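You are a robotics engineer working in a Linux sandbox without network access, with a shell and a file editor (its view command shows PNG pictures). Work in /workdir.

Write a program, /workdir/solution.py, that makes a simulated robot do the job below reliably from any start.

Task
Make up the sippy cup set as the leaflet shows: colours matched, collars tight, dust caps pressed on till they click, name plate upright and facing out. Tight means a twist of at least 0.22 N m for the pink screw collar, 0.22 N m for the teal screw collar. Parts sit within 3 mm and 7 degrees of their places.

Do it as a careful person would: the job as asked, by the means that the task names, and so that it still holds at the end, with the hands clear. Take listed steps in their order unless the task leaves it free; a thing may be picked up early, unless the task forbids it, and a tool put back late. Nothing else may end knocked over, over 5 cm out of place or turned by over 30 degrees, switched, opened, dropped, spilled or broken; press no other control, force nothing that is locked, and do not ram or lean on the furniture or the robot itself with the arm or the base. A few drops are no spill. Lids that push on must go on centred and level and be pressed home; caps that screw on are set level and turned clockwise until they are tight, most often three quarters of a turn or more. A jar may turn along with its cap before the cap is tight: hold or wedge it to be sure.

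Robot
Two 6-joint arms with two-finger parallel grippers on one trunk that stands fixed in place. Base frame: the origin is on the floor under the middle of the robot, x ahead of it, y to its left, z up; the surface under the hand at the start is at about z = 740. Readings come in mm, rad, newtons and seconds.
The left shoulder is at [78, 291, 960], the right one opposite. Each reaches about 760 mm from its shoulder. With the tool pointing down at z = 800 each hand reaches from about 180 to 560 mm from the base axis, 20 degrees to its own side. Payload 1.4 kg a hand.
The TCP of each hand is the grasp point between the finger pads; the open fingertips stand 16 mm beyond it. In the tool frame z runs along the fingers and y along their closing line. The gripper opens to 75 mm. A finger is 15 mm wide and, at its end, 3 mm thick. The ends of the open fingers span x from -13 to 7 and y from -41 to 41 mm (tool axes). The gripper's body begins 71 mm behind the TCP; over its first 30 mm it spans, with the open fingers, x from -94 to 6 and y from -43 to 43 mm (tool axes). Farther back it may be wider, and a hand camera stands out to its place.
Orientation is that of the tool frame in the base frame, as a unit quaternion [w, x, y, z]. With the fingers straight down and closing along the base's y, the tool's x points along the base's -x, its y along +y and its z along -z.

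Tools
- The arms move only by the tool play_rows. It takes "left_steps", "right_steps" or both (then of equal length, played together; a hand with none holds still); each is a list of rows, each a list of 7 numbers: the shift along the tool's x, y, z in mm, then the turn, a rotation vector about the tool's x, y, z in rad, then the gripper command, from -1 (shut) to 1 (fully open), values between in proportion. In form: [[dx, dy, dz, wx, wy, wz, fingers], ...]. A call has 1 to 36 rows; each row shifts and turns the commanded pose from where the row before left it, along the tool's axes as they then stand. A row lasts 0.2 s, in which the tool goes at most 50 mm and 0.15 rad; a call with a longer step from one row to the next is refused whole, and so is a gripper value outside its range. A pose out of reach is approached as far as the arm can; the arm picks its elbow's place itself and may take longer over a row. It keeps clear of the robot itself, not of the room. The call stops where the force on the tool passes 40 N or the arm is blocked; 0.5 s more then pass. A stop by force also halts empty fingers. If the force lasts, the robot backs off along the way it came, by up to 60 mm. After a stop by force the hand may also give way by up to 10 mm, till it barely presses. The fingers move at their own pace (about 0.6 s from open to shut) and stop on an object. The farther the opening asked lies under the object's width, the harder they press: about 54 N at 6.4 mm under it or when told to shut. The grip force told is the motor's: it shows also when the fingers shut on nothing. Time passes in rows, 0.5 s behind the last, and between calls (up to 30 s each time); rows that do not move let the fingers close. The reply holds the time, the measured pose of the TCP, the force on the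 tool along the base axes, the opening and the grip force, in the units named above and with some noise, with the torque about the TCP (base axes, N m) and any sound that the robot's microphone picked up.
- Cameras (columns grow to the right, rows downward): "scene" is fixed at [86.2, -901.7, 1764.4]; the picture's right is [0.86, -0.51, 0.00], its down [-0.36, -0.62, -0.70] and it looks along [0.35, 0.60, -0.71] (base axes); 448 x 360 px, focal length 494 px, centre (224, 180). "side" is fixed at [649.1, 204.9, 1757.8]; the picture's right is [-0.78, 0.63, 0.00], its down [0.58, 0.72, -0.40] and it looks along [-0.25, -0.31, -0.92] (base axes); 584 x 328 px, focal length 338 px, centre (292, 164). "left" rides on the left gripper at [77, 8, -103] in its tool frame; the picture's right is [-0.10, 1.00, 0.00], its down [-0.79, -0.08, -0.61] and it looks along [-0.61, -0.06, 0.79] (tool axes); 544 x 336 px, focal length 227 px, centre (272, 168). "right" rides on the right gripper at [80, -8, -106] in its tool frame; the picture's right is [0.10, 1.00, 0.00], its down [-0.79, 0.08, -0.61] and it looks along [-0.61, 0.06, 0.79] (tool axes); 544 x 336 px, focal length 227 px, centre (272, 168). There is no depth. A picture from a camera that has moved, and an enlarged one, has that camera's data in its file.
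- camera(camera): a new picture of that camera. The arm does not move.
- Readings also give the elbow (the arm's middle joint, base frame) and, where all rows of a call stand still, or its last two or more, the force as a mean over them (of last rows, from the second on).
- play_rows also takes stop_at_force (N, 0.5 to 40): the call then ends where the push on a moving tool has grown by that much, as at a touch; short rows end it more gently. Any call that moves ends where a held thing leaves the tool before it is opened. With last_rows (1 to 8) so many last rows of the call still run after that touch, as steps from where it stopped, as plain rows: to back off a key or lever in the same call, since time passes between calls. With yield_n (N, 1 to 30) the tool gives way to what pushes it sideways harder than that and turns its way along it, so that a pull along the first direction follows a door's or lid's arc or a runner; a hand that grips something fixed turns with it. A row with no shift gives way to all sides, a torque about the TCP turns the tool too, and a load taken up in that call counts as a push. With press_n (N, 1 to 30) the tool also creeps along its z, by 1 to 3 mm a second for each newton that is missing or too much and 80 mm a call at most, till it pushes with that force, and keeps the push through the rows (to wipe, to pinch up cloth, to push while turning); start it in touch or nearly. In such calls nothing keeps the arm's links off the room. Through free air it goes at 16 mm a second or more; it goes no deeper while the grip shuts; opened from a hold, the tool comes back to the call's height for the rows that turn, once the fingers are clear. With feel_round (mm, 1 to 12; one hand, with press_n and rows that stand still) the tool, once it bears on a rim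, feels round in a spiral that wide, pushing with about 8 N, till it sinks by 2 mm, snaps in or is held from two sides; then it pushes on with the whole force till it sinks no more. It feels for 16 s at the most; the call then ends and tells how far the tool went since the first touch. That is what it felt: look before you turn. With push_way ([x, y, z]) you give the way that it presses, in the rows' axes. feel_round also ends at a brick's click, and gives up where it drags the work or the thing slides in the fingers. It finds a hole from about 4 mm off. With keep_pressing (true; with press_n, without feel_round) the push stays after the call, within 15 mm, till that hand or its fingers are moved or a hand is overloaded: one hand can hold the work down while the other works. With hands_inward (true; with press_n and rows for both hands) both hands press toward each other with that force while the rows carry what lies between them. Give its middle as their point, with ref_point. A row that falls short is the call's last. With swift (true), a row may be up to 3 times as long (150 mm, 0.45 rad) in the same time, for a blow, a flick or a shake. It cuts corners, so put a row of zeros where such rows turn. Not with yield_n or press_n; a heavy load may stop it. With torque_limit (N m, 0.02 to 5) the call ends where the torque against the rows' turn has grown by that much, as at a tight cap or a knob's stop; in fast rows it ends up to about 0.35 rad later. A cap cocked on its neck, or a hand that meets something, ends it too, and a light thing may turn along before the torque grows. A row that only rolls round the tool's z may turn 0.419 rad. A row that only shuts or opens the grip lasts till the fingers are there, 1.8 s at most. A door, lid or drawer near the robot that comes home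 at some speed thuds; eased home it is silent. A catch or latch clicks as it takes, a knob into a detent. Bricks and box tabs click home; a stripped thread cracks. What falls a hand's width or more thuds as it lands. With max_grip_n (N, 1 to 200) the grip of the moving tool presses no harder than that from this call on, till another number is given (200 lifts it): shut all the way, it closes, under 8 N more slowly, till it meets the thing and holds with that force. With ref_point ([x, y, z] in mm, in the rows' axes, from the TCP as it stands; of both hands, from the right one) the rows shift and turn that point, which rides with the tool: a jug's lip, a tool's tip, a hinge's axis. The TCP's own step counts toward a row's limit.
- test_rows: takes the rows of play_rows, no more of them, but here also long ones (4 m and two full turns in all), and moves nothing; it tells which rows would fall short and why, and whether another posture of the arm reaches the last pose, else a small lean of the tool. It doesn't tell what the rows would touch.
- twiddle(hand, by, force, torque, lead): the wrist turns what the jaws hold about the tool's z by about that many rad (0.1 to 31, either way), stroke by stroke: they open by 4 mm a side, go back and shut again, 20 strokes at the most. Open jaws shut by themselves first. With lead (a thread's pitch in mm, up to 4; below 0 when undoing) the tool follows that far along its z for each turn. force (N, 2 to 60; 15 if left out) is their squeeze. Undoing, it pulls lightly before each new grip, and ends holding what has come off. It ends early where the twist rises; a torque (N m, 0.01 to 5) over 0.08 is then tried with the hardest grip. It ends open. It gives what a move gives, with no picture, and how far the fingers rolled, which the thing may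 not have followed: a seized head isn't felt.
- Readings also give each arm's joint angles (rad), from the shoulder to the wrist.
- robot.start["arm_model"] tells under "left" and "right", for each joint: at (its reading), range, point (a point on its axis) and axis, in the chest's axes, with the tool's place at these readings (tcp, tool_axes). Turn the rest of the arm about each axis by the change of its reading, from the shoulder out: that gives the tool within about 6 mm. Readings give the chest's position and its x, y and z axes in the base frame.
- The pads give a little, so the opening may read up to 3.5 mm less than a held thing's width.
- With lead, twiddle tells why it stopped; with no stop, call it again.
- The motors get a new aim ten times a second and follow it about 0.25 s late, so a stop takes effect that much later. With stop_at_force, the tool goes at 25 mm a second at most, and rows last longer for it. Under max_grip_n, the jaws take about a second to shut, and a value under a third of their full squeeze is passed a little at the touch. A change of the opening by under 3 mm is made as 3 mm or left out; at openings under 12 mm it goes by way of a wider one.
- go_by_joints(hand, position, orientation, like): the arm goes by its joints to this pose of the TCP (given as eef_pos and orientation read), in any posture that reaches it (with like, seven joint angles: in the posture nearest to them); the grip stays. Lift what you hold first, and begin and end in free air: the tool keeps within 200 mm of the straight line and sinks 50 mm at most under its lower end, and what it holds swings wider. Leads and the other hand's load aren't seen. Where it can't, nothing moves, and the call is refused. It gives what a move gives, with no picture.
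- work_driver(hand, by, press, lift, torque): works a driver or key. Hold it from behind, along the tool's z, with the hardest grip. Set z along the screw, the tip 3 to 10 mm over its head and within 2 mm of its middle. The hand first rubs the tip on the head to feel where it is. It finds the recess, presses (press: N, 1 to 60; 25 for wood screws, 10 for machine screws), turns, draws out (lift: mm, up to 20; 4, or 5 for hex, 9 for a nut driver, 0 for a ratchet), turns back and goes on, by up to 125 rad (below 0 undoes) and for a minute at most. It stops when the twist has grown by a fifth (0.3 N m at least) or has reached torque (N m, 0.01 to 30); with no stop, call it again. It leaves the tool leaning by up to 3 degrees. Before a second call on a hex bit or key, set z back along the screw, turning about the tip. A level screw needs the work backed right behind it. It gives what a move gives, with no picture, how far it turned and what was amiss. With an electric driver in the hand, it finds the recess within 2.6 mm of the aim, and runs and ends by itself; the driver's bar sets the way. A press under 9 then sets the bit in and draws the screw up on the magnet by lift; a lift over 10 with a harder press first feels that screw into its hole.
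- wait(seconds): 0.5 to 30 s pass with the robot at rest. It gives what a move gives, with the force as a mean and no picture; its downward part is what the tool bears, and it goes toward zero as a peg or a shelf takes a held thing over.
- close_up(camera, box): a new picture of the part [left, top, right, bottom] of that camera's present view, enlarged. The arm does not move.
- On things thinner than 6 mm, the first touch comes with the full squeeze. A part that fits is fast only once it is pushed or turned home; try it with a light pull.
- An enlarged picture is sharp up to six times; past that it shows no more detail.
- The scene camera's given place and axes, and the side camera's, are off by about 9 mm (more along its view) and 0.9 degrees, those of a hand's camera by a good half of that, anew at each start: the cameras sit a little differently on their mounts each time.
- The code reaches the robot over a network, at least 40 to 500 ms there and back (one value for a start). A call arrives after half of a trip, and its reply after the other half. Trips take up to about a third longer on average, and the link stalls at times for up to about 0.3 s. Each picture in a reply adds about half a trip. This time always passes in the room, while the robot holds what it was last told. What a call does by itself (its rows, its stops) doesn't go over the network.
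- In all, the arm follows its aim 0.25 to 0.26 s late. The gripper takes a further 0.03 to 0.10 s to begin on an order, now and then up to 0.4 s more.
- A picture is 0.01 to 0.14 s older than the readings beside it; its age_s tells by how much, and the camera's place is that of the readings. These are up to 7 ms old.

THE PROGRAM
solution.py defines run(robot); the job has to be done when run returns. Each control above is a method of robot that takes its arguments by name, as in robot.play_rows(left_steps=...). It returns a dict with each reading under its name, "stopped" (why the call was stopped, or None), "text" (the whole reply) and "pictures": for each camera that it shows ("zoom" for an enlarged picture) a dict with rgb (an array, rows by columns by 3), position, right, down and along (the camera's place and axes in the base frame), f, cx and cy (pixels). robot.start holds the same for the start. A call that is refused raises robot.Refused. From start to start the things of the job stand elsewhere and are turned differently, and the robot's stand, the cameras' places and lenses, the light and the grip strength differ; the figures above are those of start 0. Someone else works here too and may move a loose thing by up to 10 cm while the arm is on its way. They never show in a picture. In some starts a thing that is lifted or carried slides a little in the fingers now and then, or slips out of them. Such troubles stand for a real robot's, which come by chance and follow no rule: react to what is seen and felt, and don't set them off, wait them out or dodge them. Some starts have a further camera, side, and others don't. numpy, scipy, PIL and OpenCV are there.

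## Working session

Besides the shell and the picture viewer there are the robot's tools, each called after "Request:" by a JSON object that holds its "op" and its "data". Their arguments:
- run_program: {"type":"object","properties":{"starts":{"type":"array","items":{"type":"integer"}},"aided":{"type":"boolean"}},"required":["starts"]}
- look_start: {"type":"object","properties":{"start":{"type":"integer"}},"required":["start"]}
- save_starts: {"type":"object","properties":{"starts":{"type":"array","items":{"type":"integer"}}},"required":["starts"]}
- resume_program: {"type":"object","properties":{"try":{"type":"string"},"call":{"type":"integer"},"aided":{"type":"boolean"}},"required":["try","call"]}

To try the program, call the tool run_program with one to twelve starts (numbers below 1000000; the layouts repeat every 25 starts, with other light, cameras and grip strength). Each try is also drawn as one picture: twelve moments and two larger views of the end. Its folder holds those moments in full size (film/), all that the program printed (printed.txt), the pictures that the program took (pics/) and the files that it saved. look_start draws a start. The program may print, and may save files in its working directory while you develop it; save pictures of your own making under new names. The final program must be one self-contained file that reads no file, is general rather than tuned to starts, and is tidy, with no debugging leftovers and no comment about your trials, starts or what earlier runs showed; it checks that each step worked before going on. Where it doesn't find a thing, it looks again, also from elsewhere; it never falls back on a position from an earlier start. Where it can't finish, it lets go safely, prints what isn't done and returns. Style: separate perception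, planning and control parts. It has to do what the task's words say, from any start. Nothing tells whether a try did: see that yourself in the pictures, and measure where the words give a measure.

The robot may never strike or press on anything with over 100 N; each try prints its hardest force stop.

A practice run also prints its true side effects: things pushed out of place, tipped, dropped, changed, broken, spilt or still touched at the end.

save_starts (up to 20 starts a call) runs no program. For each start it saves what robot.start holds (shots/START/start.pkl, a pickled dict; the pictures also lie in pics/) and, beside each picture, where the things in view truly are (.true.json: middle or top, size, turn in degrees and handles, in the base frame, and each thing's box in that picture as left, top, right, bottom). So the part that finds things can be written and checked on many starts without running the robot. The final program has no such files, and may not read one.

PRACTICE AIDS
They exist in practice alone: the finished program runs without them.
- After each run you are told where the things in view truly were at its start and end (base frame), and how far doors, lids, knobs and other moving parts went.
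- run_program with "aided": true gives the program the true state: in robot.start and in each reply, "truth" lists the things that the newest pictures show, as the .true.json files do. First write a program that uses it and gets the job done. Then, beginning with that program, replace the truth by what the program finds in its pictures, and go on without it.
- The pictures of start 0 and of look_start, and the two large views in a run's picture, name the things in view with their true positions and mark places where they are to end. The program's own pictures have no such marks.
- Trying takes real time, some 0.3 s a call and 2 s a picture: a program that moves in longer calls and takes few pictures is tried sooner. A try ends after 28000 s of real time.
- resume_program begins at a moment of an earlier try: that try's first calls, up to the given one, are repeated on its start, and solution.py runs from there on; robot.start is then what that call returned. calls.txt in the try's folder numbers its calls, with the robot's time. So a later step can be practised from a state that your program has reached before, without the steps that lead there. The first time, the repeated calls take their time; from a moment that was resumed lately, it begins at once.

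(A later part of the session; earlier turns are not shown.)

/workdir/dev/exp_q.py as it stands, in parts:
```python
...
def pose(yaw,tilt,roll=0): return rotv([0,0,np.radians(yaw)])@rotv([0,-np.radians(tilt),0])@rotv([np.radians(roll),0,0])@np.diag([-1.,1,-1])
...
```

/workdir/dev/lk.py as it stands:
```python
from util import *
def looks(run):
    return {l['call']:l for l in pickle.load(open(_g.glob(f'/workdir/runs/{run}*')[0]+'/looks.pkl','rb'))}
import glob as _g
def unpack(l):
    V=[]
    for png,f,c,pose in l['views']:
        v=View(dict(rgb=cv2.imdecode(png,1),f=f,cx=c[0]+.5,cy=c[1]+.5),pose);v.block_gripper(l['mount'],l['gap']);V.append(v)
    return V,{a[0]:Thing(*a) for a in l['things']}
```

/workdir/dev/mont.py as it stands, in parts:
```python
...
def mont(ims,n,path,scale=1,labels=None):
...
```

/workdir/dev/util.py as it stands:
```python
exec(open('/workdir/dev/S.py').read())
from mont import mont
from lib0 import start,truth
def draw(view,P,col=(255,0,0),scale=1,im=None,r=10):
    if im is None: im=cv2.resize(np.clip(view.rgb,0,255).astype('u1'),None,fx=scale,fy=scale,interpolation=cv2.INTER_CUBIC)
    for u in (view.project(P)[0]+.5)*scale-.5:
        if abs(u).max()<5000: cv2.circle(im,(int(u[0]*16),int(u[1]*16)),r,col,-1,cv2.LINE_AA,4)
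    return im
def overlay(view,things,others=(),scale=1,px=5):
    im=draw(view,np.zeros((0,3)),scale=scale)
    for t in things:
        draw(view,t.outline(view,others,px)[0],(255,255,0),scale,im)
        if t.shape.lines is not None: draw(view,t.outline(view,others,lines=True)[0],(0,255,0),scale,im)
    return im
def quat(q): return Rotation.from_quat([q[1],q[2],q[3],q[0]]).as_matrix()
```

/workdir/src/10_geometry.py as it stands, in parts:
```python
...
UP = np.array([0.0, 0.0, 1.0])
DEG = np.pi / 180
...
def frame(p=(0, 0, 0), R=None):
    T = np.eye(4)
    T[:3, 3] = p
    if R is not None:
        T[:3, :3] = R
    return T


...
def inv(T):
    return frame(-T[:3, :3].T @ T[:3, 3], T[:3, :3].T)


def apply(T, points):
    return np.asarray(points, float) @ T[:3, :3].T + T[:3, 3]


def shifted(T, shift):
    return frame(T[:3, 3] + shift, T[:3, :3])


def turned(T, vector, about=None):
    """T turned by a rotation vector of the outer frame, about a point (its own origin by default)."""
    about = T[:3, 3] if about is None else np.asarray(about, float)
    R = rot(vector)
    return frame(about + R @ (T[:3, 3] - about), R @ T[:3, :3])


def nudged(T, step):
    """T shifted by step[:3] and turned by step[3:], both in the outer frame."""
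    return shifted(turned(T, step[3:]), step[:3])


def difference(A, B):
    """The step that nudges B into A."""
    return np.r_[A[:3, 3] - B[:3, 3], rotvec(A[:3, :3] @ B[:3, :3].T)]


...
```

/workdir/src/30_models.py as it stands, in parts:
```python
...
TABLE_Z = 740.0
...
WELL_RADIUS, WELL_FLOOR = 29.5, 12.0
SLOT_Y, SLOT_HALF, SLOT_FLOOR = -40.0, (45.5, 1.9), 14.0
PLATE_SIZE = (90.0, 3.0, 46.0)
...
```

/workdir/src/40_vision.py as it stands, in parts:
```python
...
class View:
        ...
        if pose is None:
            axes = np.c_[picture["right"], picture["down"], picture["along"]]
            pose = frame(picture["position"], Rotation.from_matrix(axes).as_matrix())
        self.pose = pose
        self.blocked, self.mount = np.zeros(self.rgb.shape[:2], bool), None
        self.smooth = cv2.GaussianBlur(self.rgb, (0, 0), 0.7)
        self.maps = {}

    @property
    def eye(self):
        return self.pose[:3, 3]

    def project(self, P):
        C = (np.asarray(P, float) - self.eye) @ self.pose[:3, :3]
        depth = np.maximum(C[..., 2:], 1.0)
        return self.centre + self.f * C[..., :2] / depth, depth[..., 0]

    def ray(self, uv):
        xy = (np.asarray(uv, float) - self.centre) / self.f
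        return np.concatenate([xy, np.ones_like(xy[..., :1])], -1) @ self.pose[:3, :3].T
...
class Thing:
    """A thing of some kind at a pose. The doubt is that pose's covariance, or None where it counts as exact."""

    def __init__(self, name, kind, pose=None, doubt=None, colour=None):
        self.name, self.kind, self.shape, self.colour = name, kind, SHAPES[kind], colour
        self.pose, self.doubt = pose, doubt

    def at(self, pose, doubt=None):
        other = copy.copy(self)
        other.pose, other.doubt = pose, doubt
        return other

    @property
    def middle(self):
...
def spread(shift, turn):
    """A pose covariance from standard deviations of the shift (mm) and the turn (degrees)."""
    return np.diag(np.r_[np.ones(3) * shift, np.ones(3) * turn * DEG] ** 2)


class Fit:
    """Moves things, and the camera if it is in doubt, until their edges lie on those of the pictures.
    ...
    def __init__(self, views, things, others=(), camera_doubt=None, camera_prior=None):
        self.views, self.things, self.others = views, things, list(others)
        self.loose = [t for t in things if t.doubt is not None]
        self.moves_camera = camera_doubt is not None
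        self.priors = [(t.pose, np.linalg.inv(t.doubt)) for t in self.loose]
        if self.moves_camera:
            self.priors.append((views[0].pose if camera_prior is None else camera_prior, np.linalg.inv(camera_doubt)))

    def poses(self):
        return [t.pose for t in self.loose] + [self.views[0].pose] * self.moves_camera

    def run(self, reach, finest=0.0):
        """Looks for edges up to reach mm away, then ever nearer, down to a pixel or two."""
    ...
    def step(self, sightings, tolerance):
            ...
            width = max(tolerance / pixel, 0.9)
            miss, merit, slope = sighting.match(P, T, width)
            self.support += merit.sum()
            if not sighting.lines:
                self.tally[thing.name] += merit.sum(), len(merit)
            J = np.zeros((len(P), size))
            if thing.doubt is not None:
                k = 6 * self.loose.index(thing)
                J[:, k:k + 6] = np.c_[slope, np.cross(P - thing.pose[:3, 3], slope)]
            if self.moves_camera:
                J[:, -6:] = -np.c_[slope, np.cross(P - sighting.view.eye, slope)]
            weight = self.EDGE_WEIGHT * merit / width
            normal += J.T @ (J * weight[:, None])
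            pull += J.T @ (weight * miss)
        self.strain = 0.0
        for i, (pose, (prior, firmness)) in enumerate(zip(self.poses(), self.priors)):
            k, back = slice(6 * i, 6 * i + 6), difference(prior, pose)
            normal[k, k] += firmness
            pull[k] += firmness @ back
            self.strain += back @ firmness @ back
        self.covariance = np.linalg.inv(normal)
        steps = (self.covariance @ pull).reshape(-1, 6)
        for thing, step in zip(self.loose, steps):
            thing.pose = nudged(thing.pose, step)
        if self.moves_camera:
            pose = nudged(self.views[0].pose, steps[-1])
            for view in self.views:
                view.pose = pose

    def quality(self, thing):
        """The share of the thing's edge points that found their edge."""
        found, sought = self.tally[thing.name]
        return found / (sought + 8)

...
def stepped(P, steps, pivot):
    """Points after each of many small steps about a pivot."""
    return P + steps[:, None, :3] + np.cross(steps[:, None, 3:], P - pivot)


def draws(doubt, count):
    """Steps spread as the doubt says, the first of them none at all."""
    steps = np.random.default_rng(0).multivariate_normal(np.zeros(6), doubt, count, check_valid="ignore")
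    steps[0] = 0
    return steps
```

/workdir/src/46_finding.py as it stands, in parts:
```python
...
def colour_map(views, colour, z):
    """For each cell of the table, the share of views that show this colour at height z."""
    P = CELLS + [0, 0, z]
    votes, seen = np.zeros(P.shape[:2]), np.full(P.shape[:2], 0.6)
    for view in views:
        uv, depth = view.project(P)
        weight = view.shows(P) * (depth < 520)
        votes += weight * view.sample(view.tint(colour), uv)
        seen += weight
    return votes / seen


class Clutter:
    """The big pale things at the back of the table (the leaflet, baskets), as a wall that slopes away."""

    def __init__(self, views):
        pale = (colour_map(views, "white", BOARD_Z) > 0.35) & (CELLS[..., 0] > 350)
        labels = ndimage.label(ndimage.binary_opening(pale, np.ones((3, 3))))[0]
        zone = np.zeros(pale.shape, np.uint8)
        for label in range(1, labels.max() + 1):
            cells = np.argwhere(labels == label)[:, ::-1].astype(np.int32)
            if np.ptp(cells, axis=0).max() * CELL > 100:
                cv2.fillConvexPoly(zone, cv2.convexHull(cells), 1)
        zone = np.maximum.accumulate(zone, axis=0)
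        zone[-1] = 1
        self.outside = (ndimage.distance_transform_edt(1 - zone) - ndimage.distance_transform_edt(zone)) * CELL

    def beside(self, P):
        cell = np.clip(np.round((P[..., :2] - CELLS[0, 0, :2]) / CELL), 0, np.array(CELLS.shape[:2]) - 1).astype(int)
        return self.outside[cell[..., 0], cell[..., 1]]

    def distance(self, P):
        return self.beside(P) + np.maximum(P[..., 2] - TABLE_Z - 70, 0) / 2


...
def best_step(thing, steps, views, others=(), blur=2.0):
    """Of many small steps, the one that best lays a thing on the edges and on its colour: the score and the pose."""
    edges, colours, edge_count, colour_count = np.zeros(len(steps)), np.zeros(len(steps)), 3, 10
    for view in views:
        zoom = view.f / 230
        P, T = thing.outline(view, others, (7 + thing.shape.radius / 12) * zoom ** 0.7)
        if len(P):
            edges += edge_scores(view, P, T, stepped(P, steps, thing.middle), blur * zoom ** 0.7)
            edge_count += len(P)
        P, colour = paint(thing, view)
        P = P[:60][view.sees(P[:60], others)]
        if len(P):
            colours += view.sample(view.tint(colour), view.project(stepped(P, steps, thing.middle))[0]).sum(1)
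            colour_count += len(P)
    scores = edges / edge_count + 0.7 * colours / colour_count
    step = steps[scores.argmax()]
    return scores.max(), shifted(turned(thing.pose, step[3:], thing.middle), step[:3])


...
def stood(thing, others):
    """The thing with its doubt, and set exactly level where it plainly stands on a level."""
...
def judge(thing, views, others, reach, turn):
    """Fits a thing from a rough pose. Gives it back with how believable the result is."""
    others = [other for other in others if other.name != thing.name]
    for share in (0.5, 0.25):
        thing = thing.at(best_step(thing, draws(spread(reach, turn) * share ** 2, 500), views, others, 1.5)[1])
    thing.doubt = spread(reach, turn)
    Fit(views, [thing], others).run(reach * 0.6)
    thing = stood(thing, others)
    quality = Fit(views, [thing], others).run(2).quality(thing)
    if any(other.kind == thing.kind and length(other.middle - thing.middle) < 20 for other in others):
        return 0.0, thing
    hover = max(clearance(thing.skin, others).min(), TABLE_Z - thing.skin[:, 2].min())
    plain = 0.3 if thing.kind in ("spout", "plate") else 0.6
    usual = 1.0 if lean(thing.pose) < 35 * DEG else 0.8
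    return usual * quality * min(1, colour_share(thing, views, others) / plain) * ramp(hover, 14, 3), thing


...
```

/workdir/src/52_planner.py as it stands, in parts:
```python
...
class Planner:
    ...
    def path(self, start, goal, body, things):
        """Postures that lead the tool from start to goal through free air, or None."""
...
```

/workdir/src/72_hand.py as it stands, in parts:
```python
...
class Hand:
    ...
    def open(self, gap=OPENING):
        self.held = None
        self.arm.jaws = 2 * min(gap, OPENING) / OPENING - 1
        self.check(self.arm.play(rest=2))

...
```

```bash
cd /workdir && export OMP_NUM_THREADS=1 OPENBLAS_NUM_THREADS=1; cp -r src tmp/src_v1 && python3 - <<'E'
import re
def sub(f,a,b,n=1):
    s=open(f).read();assert s.count(a)>=1,(f,a);open(f,'w').write(s.replace(a,b) if n==0 else s.replace(a,b,n))
f='src/40_vision.py'
sub(f,'''    """A thing of some kind at a pose. The doubt is that pose's covariance, or None where it counts as exact."""
''','''    """A thing of some kind at a pose.

    The doubt is the covariance of a step about its pivot, or None where the pose counts as exact.
    """
''')
sub(f,'''        self.pose, self.doubt = pose, doubt

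    def at(''','''        self.pose, self.doubt, self.pivot = pose, doubt, self.shape.middle

    def at(''')
sub(f,'''    @property
    def middle(self):
        return apply(self.pose, self.shape.middle)
''','''    def after(self, step):
        """The pose after a step about the pivot."""
        return nudged(self.hub, step) @ frame(-self.pivot)

    @property
    def hub(self):
        return self.pose @ frame(self.pivot)

    @property
    def middle(self):
        return apply(self.pose, self.shape.middle)
''')
sub(f,"[(t.pose, np.linalg.inv(t.doubt)) for t in self.loose]","[(t.hub, np.linalg.inv(t.doubt)) for t in self.loose]")
sub(f,"[t.pose for t in self.loose] +","[t.hub for t in self.loose] +")
sub(f,"np.cross(P - thing.pose[:3, 3], slope)","np.cross(P - thing.hub[:3, 3], slope)")
sub(f,"thing.pose = nudged(thing.pose, step)","thing.pose = thing.after(step)")
sub(f,'''    """Points after each of many small steps about a pivot."""
    return P + steps[:, None, :3] + np.cross(steps[:, None, 3:], P - pivot)''','''    """Points after each of many steps about a pivot."""
    return (P - pivot) @ Rotation.from_rotvec(-steps[:, 3:]).as_matrix() + pivot + steps[:, None, :3]''')
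f='src/46_finding.py'
sub(f,"stepped(P, steps, thing.middle), blur","stepped(P, steps, pivot), blur")
sub(f,"stepped(P, steps, thing.middle))[0]","stepped(P, steps, pivot))[0]")
sub(f,"    for view in views:\n        zoom =","    pivot = thing.hub[:3, 3]\n    for view in views:\n        zoom =")
sub(f,'''    step = steps[scores.argmax()]
    return scores.max(), shifted(turned(thing.pose, step[3:], thing.middle), step[:3])
''','''    return scores.max(), thing.after(steps[scores.argmax()])


def settled(thing, doubt, views, others=(), reach=3.0):
    """Fits a thing that may be as far from its pose as the doubt says. Gives the fit's quality and the thing."""
    for share in (0.5, 0.25):
        thing = thing.at(best_step(thing, draws(doubt * share ** 2, 500), views, others, 1.5)[1], doubt)
    return Fit(views, [thing], others).run(reach).quality(thing), thing


def searched(thing, turns, doubt, views, others=()):
    """Like settled, for a thing that may also have been turned by any of these rotation vectors."""
    starts = [thing.at(thing.after(np.r_[0, 0, 0, turn])) for turn in turns]
    rough = sorted((best_step(start, draws(doubt, 500), views, others, 2.5) for start in starts), key=lambda r: -r[0])
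    return max((settled(thing.at(pose), doubt, views, others) for _, pose in rough[:4]), key=lambda r: r[0])
''')
sub(f,'''    for share in (0.5, 0.25):
        thing = thing.at(best_step(thing, draws(spread(reach, turn) * share ** 2, 500), views, others, 1.5)[1])
    thing.doubt = spread(reach, turn)
    Fit(views, [thing], others).run(reach * 0.6)
    thing = stood(thing, others)
''','''    thing = stood(settled(thing, spread(reach, turn), views, others, reach * 0.6)[1], others)
''')
sub(f,'''        zone[-1] = 1
''','''        zone[-1] = 1
''')
sub(f,'''    """The big pale things at the back of the table (the leaflet, baskets), as a wall that slopes away."""
''','''    """The big pale things at the back of the table (the leaflet, baskets), as a wall that slopes away."""

    RIM_HEIGHT, OVERHANG = 70.0, 22.0
''')
sub(f,"return self.beside(P) + np.maximum(P[..., 2] - TABLE_Z - 70, 0) / 2","return self.beside(P) - self.OVERHANG + np.maximum(P[..., 2] - TABLE_Z - self.RIM_HEIGHT, 0) * 0.6")
sub('src/30_models.py',"(45.5, 1.9), 14.0","(45.5, 1.9), 12.0")
E
cat > tmp/t.py <<'E'
import sys;sys.path.insert(0,'/workdir/dev')
from lk import *
L=looks('015_start0');ims=[]
for c in (191,195,207,219):
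    l=L[c];V,T=unpack(l);nm,k,pose,col,h0=l['held'];v=V[0];v.pose=l['mount']
    t=Thing(nm,k,L[191]['held'][4],None,col);t.pivot=np.array([0,0,50.]);t0=time.time()
    q,b=searched(t,[np.array([0,a,0])*DEG for a in range(-30,31,10)],spread((3,1,3),(7,5,7)),[v]);print(c,q,difference(b.hub,t.hub)*[1,1,1,57,57,57],time.time()-t0)
    ims.append(overlay(v,[b]))
for c in (225,256):
    l=L[c];V,T=unpack(l);t=T['pink ring'];O=[x for x in T.values() if x is not t];t.pivot=np.array([0,0,50.]);t0=time.time()
    q,b=searched(t.at(shifted(t.pose,UP*8)),[UP*a*DEG for a in range(-80,81,20)],spread((3,3,8),(8,8,8)),V[:1],O);print(c,q,difference(b.hub,t.hub)*[1,1,1,57,57,57],time.time()-t0)
    ims.append(overlay(V[0],[b],O))
mont(ims,3,'/workdir/tmp/a.png',.75)
E
python3 tmp/t.py
```

```text
191 0.4842297306833633 [ -4.58  -0.29   4.04 -15.5    7.43   2.4 ] 0.3891611099243164
195 0.531840520643818 [ -4.61  -0.3    4.16 -15.91   7.33   1.86] 0.35310935974121094
207 0.3718858408139229 [  2.78  -3.54  -5.42 -14.17   8.48   2.81] 0.3520503044128418
219 0.3879131143728992 [ -1.06   0.38   0.32 -15.38  22.68   6.76] 0.36959004402160645
225 0.5686164197417635 [ -3.47  -2.68  17.24  17.81   4.19 -37.58] 0.41413354873657227
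256 0.6143374127917492 [ -1.8   -1.5   16.55  18.05   4.26 -37.46] 0.3952982425689697
```

```bash
cd /workdir && wc -l src/*.py dev/*.py
```

```text
    10 src/00_head.py
   105 src/10_geometry.py
    79 src/15_linkage.py
   170 src/20_shapes.py
    57 src/30_models.py
    58 src/32_gripper.py
   341 src/40_vision.py
   135 src/44_calibration.py
   189 src/46_finding.py
    57 src/48_scene.py
    64 src/50_grasps.py
   190 src/52_planner.py
    55 src/70_arm.py
   230 src/72_hand.py
   103 src/80_job.py
     5 dev/S.py
     7 dev/build.py
    24 dev/cal0.py
    73 dev/cal1.py
    30 dev/cal2.py
    33 dev/cal3.py
    54 dev/cal4.py
    29 dev/exp_base.py
    29 dev/exp_q.py
    80 dev/fing.py
    50 dev/kin0.py
     8 dev/lib0.py
     9 dev/lk.py
    23 dev/meas0.py
    64 dev/meas1.py
    15 dev/mont.py
     9 dev/plot.py
     6 dev/show.py
     8 dev/st.py
    12 dev/t_d.py
    24 dev/t_find.py
    21 dev/t_find2.py
    13 dev/t_find3.py
    19 dev/t_h.py
    28 dev/t_lock.py
    24 dev/t_plan.py
     4 dev/t_prep.py
    15 dev/util.py
     4 dev/x_1.py
    46 dev/x_2.py
    30 dev/x_3.py
    24 dev/x_4.py
    76 dev/x_dbg.py
    25 dev/x_survey.py
  2764 total
```

```bash
cd /workdir && cat src/00_head.py src/10_geometry.py src/15_linkage.py src/20_shapes.py
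```

```text
"""Makes up the sippy cup set as its leaflet shows."""

import copy
import functools
import itertools

import cv2
import numpy as np
from scipy import linalg, ndimage
from scipy.spatial.transform import Rotation
# ======================================================================
# Geometry. Lengths are mm, angles rad, poses 4x4 matrices.
# ======================================================================

UP = np.array([0.0, 0.0, 1.0])
DEG = np.pi / 180


def unit(v):
    v = np.asarray(v, float)
    return v / (np.linalg.norm(v, axis=-1, keepdims=True) + 1e-12)


def length(v):
    return float(np.linalg.norm(v))


def wrap(angle, period=2 * np.pi):
    return (angle + period / 2) % period - period / 2


def rot(vector):
    return cv2.Rodrigues(np.array(vector, float))[0]


def rotvec(R):
    return Rotation.from_matrix(R).as_rotvec()


def rot_between(a, b):
    """The smallest rotation that takes direction a to direction b."""
    a, b = unit(a), unit(b)
    axis = np.cross(a, b)
    if length(axis) < 1e-6 and a @ b < 0:
        axis = np.cross(a, [0.6, 0.8, 0.01]) * 1e-9
    return rot(axis / (length(axis) + 1e-30) * np.arctan2(length(axis), a @ b))


def angle_between(a, b):
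    return float(np.arccos(np.clip(unit(a) @ unit(b), -1, 1)))


def frame(p=(0, 0, 0), R=None):
    T = np.eye(4)
    T[:3, 3] = p
    if R is not None:
        T[:3, :3] = R
    return T


def level_frame(x, y, z, yaw=0.0):
    return frame((x, y, z), rot(UP * yaw))


def inv(T):
    return frame(-T[:3, :3].T @ T[:3, 3], T[:3, :3].T)


def apply(T, points):
    return np.asarray(points, float) @ T[:3, :3].T + T[:3, 3]


def shifted(T, shift):
    return frame(T[:3, 3] + shift, T[:3, :3])


def turned(T, vector, about=None):
    """T turned by a rotation vector of the outer frame, about a point (its own origin by default)."""
    about = T[:3, 3] if about is None else np.asarray(about, float)
    R = rot(vector)
    return frame(about + R @ (T[:3, 3] - about), R @ T[:3, :3])


def nudged(T, step):
    """T shifted by step[:3] and turned by step[3:], both in the outer frame."""
    return shifted(turned(T, step[3:]), step[:3])


def difference(A, B):
    """The step that nudges B into A."""
    return np.r_[A[:3, 3] - B[:3, 3], rotvec(A[:3, :3] @ B[:3, :3].T)]


def heading(T):
    return float(np.arctan2(T[1, 0], T[0, 0]))


def lean(T):
    return angle_between(T[:3, 2], UP)


def between(A, B, share):
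    return nudged(A, share * difference(B, A))


def lever(arm):
    """What a small step of a body is at a point that lies arm away from its origin."""
    A = np.eye(6)
    A[:3, 3:] = np.cross(np.eye(3), arm).T
    return A


def pointing(position, yaw, tilt):
    """A tool pose with the fingers down, tilted outward and then yawed."""
    return frame(position, rot(UP * yaw) @ rot([0, -tilt, 0]) @ np.diag([-1.0, 1.0, -1.0]))
# ======================================================================
# Kinematics of one arm: a yaw, three pitches, a sideways tilt and a roll.
# ======================================================================

JOINTS = [0, 1, 3, 4, 5, 6]


def signed_angle(a, b, axis):
    return np.arctan2(np.sum(np.cross(a, b) * axis, -1), np.sum(a * b, -1))


class Linkage:
    """Forward and inverse kinematics, for many poses at once."""

    def __init__(self, model, chest):
        self.rest = np.array(model["at"])[JOINTS]
        self.low, self.high = np.array(model["range"])[JOINTS].T
        self.points = apply(chest, model["point"])[JOINTS]
        self.axes = unit(np.array(model["axis"])[JOINTS] @ chest[:3, :3].T)
        self.tool = chest @ frame(model["tcp"], Rotation.from_matrix(np.transpose(model["tool_axes"])).as_matrix())
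        self.base = self.points[0]
        wrist = self.points[5] + self.axes[5] * ((self.points[4] - self.points[5]) @ self.axes[5])
        self.wrist = apply(inv(self.tool), wrist)
        out = np.cross(self.axes[1], UP)
        self.bearing = np.arctan2(out[1], out[0])
        flat = [self.in_plane(p - self.base, out) for p in (*self.points[1:4], wrist)]
        self.shoulder, (self.upper, self.fore, self.hand) = flat[0], np.diff(flat)
        self.low[2] = self.rest[2] - np.angle(self.fore / self.upper)
        z = self.tool[:3, 2]
        self.sense = np.sign(np.sum(self.axes * [UP, *self.axes[1:4], np.cross(self.axes[1], z), z], 1))
        self.wrist_rest = np.zeros(3)
        self.wrist_rest = self.wrist_angles(self.tool[None], out[None])[0]

    @staticmethod
    def in_plane(v, out):
        """A vector in the arm's upright plane as a complex number, so that pitching multiplies it."""
        return v[..., 2] + 1j * np.sum(v * out, -1)

    def wrist_angles(self, T, out):
        across, z = np.cross(UP, out), T[:, :3, 2]
        hinge = unit(np.cross(across, z))
        angles = np.c_[np.angle(self.in_plane(hinge, out)), signed_angle(across, z, hinge),
                       signed_angle(hinge, T[:, :3, 1], z)]
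        return wrap(angles - self.wrist_rest)

    def inverse(self, T):
        """Joint angles for poses (n, 4, 4); a pose out of reach gets an elbow beyond its limit."""
        wrist = T[:, :3, :3] @ self.wrist + T[:, :3, 3] - self.base
        out = unit(wrist * [1, 1, 0])
        pitch, tilt, roll = self.wrist_angles(T, out).T
        span = self.in_plane(wrist, out) - self.hand * np.exp(1j * pitch) - self.shoulder
        a, b = abs(self.upper), abs(self.fore)
        cosine = (abs(span) ** 2 - a * a - b * b) / (2 * a * b)
        bend = np.arccos(np.clip(cosine, -1, 1))
        elbow = bend - np.angle(self.fore / self.upper)
        shoulder = np.angle(span / (a + b * np.exp(1j * bend)) / self.upper)
        yaw = np.arctan2(out[:, 1], out[:, 0]) - self.bearing
        q = wrap(self.rest + self.sense * np.c_[yaw, shoulder, elbow, pitch - shoulder - elbow, tilt, roll])
        q[:, 2] -= np.maximum(cosine - 1, 0)
        return q

    def room(self, q):
        """How far joint angles stay inside their limits (rad); a nearly straight elbow counts as one."""
        gaps = np.minimum(q - self.low - [0, 0, 0.42, 0, 0.3, 0], self.high - q - [0, 0, 0, 0, 0.3, 0])
        return gaps.min(-1)

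    def links(self, q):
        """How each of the six links has moved from its rest, for joint angles (n, 6)."""
        moved, links = np.eye(4), []
        for angle, axis, point in zip((q - self.rest).T, self.axes, self.points):
            T = np.tile(np.eye(4), (len(q), 1, 1))
            T[:, :3, :3] = Rotation.from_rotvec(angle[:, None] * axis).as_matrix()
            T[:, :3, 3] = point - T[:, :3, :3] @ point
            moved = moved @ T
            links.append(moved)
        return links

    def forward(self, q):
        return self.links(q)[-1] @ self.tool
# ======================================================================
# Shapes. Each solid gives its signed distance and the edges an eye sees.
# ======================================================================

def stroke(a, b, spacing, margin=0.0):
    """Points and tangents along the line from a to b."""
    a, b = np.asarray(a, float), np.asarray(b, float)
    span = length(b - a)
    n = max(1, int(round((span - 2 * margin) / spacing)))
    along = margin + (np.arange(n) + 0.5) / n * (span - 2 * margin)
    way = (b - a) / span
    return a + along[:, None] * way, np.tile(way, (n, 1))


def circle(centre, radius, spacing):
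    n = max(8, int(2 * np.pi * radius / spacing))
    a = (np.arange(n) + 0.5) * 2 * np.pi / n
    out = np.c_[np.cos(a), np.sin(a), np.zeros(n)]
    return np.asarray(centre) + radius * out, np.cross(UP, out)


def joined(strokes):
    if not strokes:
        return np.zeros((0, 3)), np.zeros((0, 3))
    return np.vstack([s[0] for s in strokes]), np.vstack([s[1] for s in strokes])


class Lathe:
    """A solid of revolution about z. The profile (r, z) runs anticlockwise."""

    CELL = 0.25
    CREASE = 50 * DEG

    def __init__(self, profile):
        self.profile = np.array(profile, float)
        step = np.roll(self.profile, -1, 0) - self.profile
        self.normals = unit(np.c_[step[:, 1], -step[:, 0]])
        self.corner = np.array([0.0, self.profile[:, 1].min() - 2])
        cols, rows = ((self.profile.max(0) + 2 - self.corner) / self.CELL).astype(int)
        solid = np.zeros((rows, cols), np.uint8)
        cv2.fillPoly(solid, [np.round((self.profile - self.corner) / self.CELL * 16).astype(np.int32)], 1, shift=4)
        self.table = (ndimage.distance_transform_edt(1 - solid) - ndimage.distance_transform_edt(solid)) * self.CELL

    def distance(self, P):
        r = np.hypot(P[..., 0], P[..., 1]) / self.CELL
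        z = (P[..., 2] - self.corner[1]) / self.CELL
        col = np.minimum(r + 0.5, self.table.shape[1] - 1).astype(int)
        row = np.clip(z + 0.5, 0, self.table.shape[0] - 1).astype(int)
        return self.table[row, col] + np.maximum(np.hypot(r - col, z - row) - 1, 0) * self.CELL

    def edges(self, eye, spacing):
        strokes = []
        reach, bearing = np.hypot(eye[0], eye[1]) + 1e-9, np.arctan2(eye[1], eye[0])
        for i, (r, z) in enumerate(self.profile):
            before, after = self.normals[i - 1], self.normals[i]
            r2, z2 = self.profile[(i + 1) % len(self.profile)]
            bend = np.arctan2(before[0] * after[1] - before[1] * after[0], before @ after)
            if r > 0 and bend > 0:
                P, T = circle((0, 0, z), r, spacing)
                outward = P[:, :2] @ eye[:2] / r - r
                faces = [n[0] * outward + n[1] * (eye[2] - z) > 0 for n in (before, after)]
                seen = faces[0] | faces[1] if bend > self.CREASE else faces[0] ^ faces[1]
                strokes.append((P[seen], T[seen]))
            if after[0] > 0.05:
                cosine = (r + after[1] / after[0] * (z - eye[2])) / reach
                if abs(cosine) < 1 and np.hypot(r2 - r, z2 - z) > 0.4 * spacing:
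                    for a in bearing + np.arccos(cosine) * np.array([-1, 1]):
                        c, s = np.cos(a), np.sin(a)
                        strokes.append(stroke((r * c, r * s, z), (r2 * c, r2 * s, z2), spacing))
        return joined(strokes)

    def skin(self, spacing):
        rings = [stroke(np.r_[a, 0], np.r_[b, 0], spacing)[0]
                 for a, b in zip(self.profile, np.roll(self.profile, -1, 0)) if a[0] + b[0] > 0]
        return np.vstack([circle((0, 0, z), r, spacing)[0] for r, z, _ in np.vstack(rings)])


class Box:
    """A block from corner low to corner high."""

    def __init__(self, low, high):
        self.low, self.high = np.array(low, float), np.array(high, float)

    def distance(self, P):
        q = np.maximum(self.low - P, P - self.high)
        return np.linalg.norm(np.maximum(q, 0), axis=-1) + np.minimum(q.max(-1), 0)

    def hides(self, P, eye, depth):
        way = eye - P + 1e-9
        a, b = (self.low + depth - P) / way, (self.high - depth - P) / way
        return np.maximum(np.minimum(a, b).max(1), 0) < np.minimum(np.maximum(a, b).min(1), 1)

    def edges(self, eye, spacing):
        strokes = []
        ends, facing = (self.low, self.high), (eye < self.low, eye > self.high)
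        for k, s, t in itertools.product(range(3), (0, 1), (0, 1)):
            i, j = (k + 1) % 3, (k + 2) % 3
            if facing[s][i] or facing[t][j]:
                a, b = self.low.copy(), self.high.copy()
                a[i] = b[i] = ends[s][i]
                a[j] = b[j] = ends[t][j]
                strokes.append(stroke(a, b, spacing, min(1.0, (b[k] - a[k]) / 4)))
        return joined(strokes)

    def skin(self, spacing):
        axes = [np.linspace(a, b, int((b - a) / spacing) + 2) for a, b in zip(self.low, self.high)]
        P = np.stack(np.meshgrid(*axes), -1).reshape(-1, 3)
        return P[self.distance(P) > -0.01]


class Tube:
    """A round bar along a polyline."""

    def __init__(self, path, radius):
        self.path, self.radius = np.array(path, float), radius

    def distance(self, P):
        best = np.full(P.shape[:-1], np.inf)
        for a, b in zip(self.path, self.path[1:]):
            t = np.clip((P - a) @ (b - a) / ((b - a) @ (b - a)), 0, 1)
            best = np.minimum(best, np.linalg.norm(P - a - t[..., None] * (b - a), axis=-1))
        return best - self.radius

    def spine(self, spacing):
        return joined([stroke(a, b, spacing) for a, b in zip(self.path, self.path[1:])])

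    def edges(self, eye, spacing):
        P, T = self.spine(spacing)
        side = unit(np.cross(T, eye - P)) * self.radius
        return np.vstack([P + side, P - side]), np.vstack([T, T])

    def skin(self, spacing):
        P, T = self.spine(spacing)
        u = unit(np.cross(T, [0.01, 1, 0.02])) * self.radius
        return np.vstack([P + u, P - u, P + np.cross(T, u), P - np.cross(T, u)])


class Shape:
    """Solids in one frame, with further edges (functions of the spacing) and thin lines drawn on them."""

    def __init__(self, *solids, marks=(), lines=None):
        self.solids, self.marks, self.lines = solids, marks, lines
        self.skin = np.vstack([s.skin(5.0) for s in solids])
        self.sparse = self.skin[np.random.default_rng(0).permutation(len(self.skin))[:120]]
        self.middle = (self.skin.min(0) + self.skin.max(0)) / 2
        self.radius = np.linalg.norm(self.skin - self.middle, axis=1).max() + 1

    def distance(self, P):
        return np.min([s.distance(P) for s in self.solids], axis=0)

    def hides(self, P, eye, depth=0.35):
        """Which points have this shape between them and the eye."""
        if all(isinstance(s, Box) for s in self.solids):
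            return np.any([s.hides(P, eye, depth) for s in self.solids], axis=0)
        way = unit(eye - P)
        nearest = np.einsum("ij,ij->i", self.middle - P, way)
        half = self.radius ** 2 - np.sum((P + nearest[:, None] * way - self.middle) ** 2, axis=1)
        half = np.sqrt(np.maximum(half, 0))
        first, last = np.maximum(nearest - half, 0.8), nearest + half
        hidden = np.zeros(len(P), bool)
        cut = last > first
        if cut.any():
            t = first[cut, None] + (last - first)[cut, None] * np.linspace(0, 1, 36) ** 1.5
            hidden[cut] = self.distance(P[cut, None] + t[..., None] * way[cut, None]).min(1) < -depth
        return hidden

    def edges(self, eye, spacing):
        P, T = joined([s.edges(eye, spacing) for s in self.solids] + [m(spacing) for m in self.marks])
        seen = ~self.hides(P, eye)
        return P[seen], T[seen]
```

```bash
cd /workdir && cat src/30_models.py src/32_gripper.py
```

```text
# ======================================================================
# The things of the job, each in its own frame with z up from its foot.
# ======================================================================

TABLE_Z = 740.0
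BOARD_SIZE = (740.0, 220.0, 9.0)
BOARD_Z = TABLE_Z + BOARD_SIZE[2]
GRID = 20.0
HOLDER_AT, HOLDER_SIZE = np.array([270.0, -70.0, 0.0]), np.array([106.0, 22.0, 14.0])
STAND_SIZE = (250.0, 105.0, 26.0)
WELLS = {"pink": (-68.0, 7.0), "teal": (68.0, 7.0)}
WELL_RADIUS, WELL_FLOOR = 29.5, 12.0
SLOT_Y, SLOT_HALF, SLOT_FLOOR = -40.0, (45.5, 1.9), 12.0
PLATE_SIZE = (90.0, 3.0, 46.0)
CUP_SHOULDER, CUP_RIM = 86.0, 110.0
RING_ON_BLOCK = 3.0
# How high the foot of each part sits over the foot of its cup.
SEATS = {"ring": 40.5, "spout": 104.3, "collar": 100.0, "cap": 116.0}


def cuboid(size, foot=(0, 0, 0)):
    return Box(foot + np.multiply(size, (-0.5, -0.5, 0)), foot + np.multiply(size, (0.5, 0.5, 1)))


def stand_marks(spacing):
    top = STAND_SIZE[2]
    x, y = SLOT_HALF
    wells = [circle((wx, wy, top), WELL_RADIUS, spacing) for wx, wy in WELLS.values()]
    sides = [stroke((-x, SLOT_Y + s * y, top), (x, SLOT_Y + s * y, top), spacing) for s in (-1, 1)]
    ends = [stroke((s * x, SLOT_Y - y, top), (s * x, SLOT_Y + y, top), spacing) for s in (-1, 1)]
    return joined(wells + sides + ends)


def grid_lines():
    """The middle of every side of the board's squares."""
    x, y = (int(s / 2 / GRID) * GRID for s in BOARD_SIZE[:2])
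    return joined([stroke((-x, v, 0), (x, v, 0), GRID) for v in np.arange(-y, y + 1, GRID)]
                  + [stroke((v, -y, 0), (v, y, 0), GRID) for v in np.arange(-x, x + 1, GRID)])


HANDLE = np.array([(27, 0, 50), (41, 0, 50), (48.5, 0, 46.5), (52.5, 0, 37), (52.5, 0, 23), (44, 0, 2.5)])

SHAPES = {
    "board": Shape(cuboid(BOARD_SIZE, (0, 0, -BOARD_SIZE[2])), cuboid(HOLDER_SIZE, HOLDER_AT), lines=grid_lines()),
    "stand": Shape(cuboid(STAND_SIZE), marks=[stand_marks]),
    "block": Shape(Lathe([(0, 0), (27, 0), (27, 49), (21, 49), (21, 54), (0, 54)])),
    "cup": Shape(Lathe([(0, 0), (27, 0), (29, 3), (29, 84.8), (28, 86), (22.2, 86), (22.2, 110), (19.5, 110),
                        (19.5, 80), (0, 80)])),
    "ring": Shape(Lathe([(23.6, 46), (29, 46), (29, 54), (23.6, 54)]), Tube(HANDLE, 4), Tube(HANDLE * [-1, 1, 1], 4)),
    "spout": Shape(Lathe([(0, 0), (17.5, 0), (17.5, 5.7), (22.2, 5.7), (22.2, 8.7), (11.5, 8.7), (11.5, 23.4),
                          (5.6, 34.4), (5.1, 35.7), (0, 35.7)])),
    "collar": Shape(Lathe([(23, 0), (28, 0), (28, 15), (27, 16), (20.4, 16), (20.4, 21), (12.6, 21), (12.6, 13),
                           (23, 13)])),
    "cap": Shape(Lathe([(22, 0), (24, 0), (23.9, 23.3), (22.3, 27.6), (19.5, 30.4), (10, 33.4), (0, 34), (0, 32),
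                        (19, 28), (22, 23)])),
    "plate": Shape(cuboid(PLATE_SIZE)),
}
# ======================================================================
# The gripper, in the tool frame. A finger's y counts from its inner face.
# ======================================================================

OPENING = 75.0
FINGER_FRONT = 8.0
FINGER_BACK_EDGE = np.array([(6.7, 1.5, 14.8), (7.15, 6.4, -13.9), (7.6, 23.0, -54.8)])
FINGER_FAR_EDGE = np.array([(-6.4, -0.15, 14.5), (-23.85, 0.15, -5.8), (-55.9, 2.6, -41.5)])
# Cross sections from the tip back: z, x of the far edge, and the thickness at the near and at the far edge.
FINGER_SECTIONS = np.array([(16, -7, 3, 3), (-6, -24, 6, 4), (-14, -32, 7, 4), (-41, -57, 18, 7),
                            (-52, -94, 24, 10), (-71, -94, 27, 10)], float)


def both_fingers(points, gap):
    side = np.asarray(points, float) + [0, gap / 2, 0]
    return np.stack([side, side * [1, -1, 1]])


def finger_section(z, far, near_thickness, far_thickness):
    return np.array([(7, 0, z), (7, near_thickness, z), (far, far_thickness, z), (far, 0, z)])


class Fingers:
    """The outline that the open fingers show to their camera."""

    lines, middle, radius = None, np.zeros(3), 40.0

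    def distance(self, P):
        return np.linalg.norm(P, axis=-1) - self.radius

    def edges(self, eye, spacing):
        tip = both_fingers([(6.1, 0.3, 13.9), (6.1, 2.1, 13.9)], OPENING)
        chains = [*both_fingers(FINGER_BACK_EDGE, OPENING), *both_fingers(FINGER_FAR_EDGE, OPENING), *tip]
        return joined([stroke(a, b, spacing / 2, 0.3) for chain in chains for a, b in zip(chain, chain[1:])])


SHAPES["fingers"] = Fingers()


def gripper_pieces(gap):
    """Corners of convex pieces that together cover the gripper."""
    sections = [finger_section(*s) for s in FINGER_SECTIONS]
    pieces = [piece for a, b in zip(sections, sections[1:]) for piece in both_fingers(np.vstack([a, b]), gap)]
    return pieces + [np.array(list(itertools.product((-94, 7), (-50, 50), (-58, -75))), float)]


@functools.cache
def gripper_skin(gap):
    """Points on the fingers, the body, the wrist and the camera, for collision checks."""
    finger = []
    for z in (16, 12, 8, 3, -3, -10, -18, -27, -36, -45, -55, -68):
        corners = finger_section(*[np.interp(-z, -FINGER_SECTIONS[:, 0], column) for column in FINGER_SECTIONS.T])
        for a, b in ((corners[0], corners[3]), (corners[1], corners[2])):
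            finger += list(np.linspace(a, b, int(length(b - a) / (6 if z > 0 else 14)) + 2))
    body = Box((-94, -43, -165), (6, 43, -68)).skin(22)
    camera = Box((62, -24, -124), (98, 24, -90)).skin(18)
    rod = stroke((10, 0, -115), (62, 0, -115), 14)[0]
    return np.vstack([*both_fingers(finger, gap), body, camera, rod])
```

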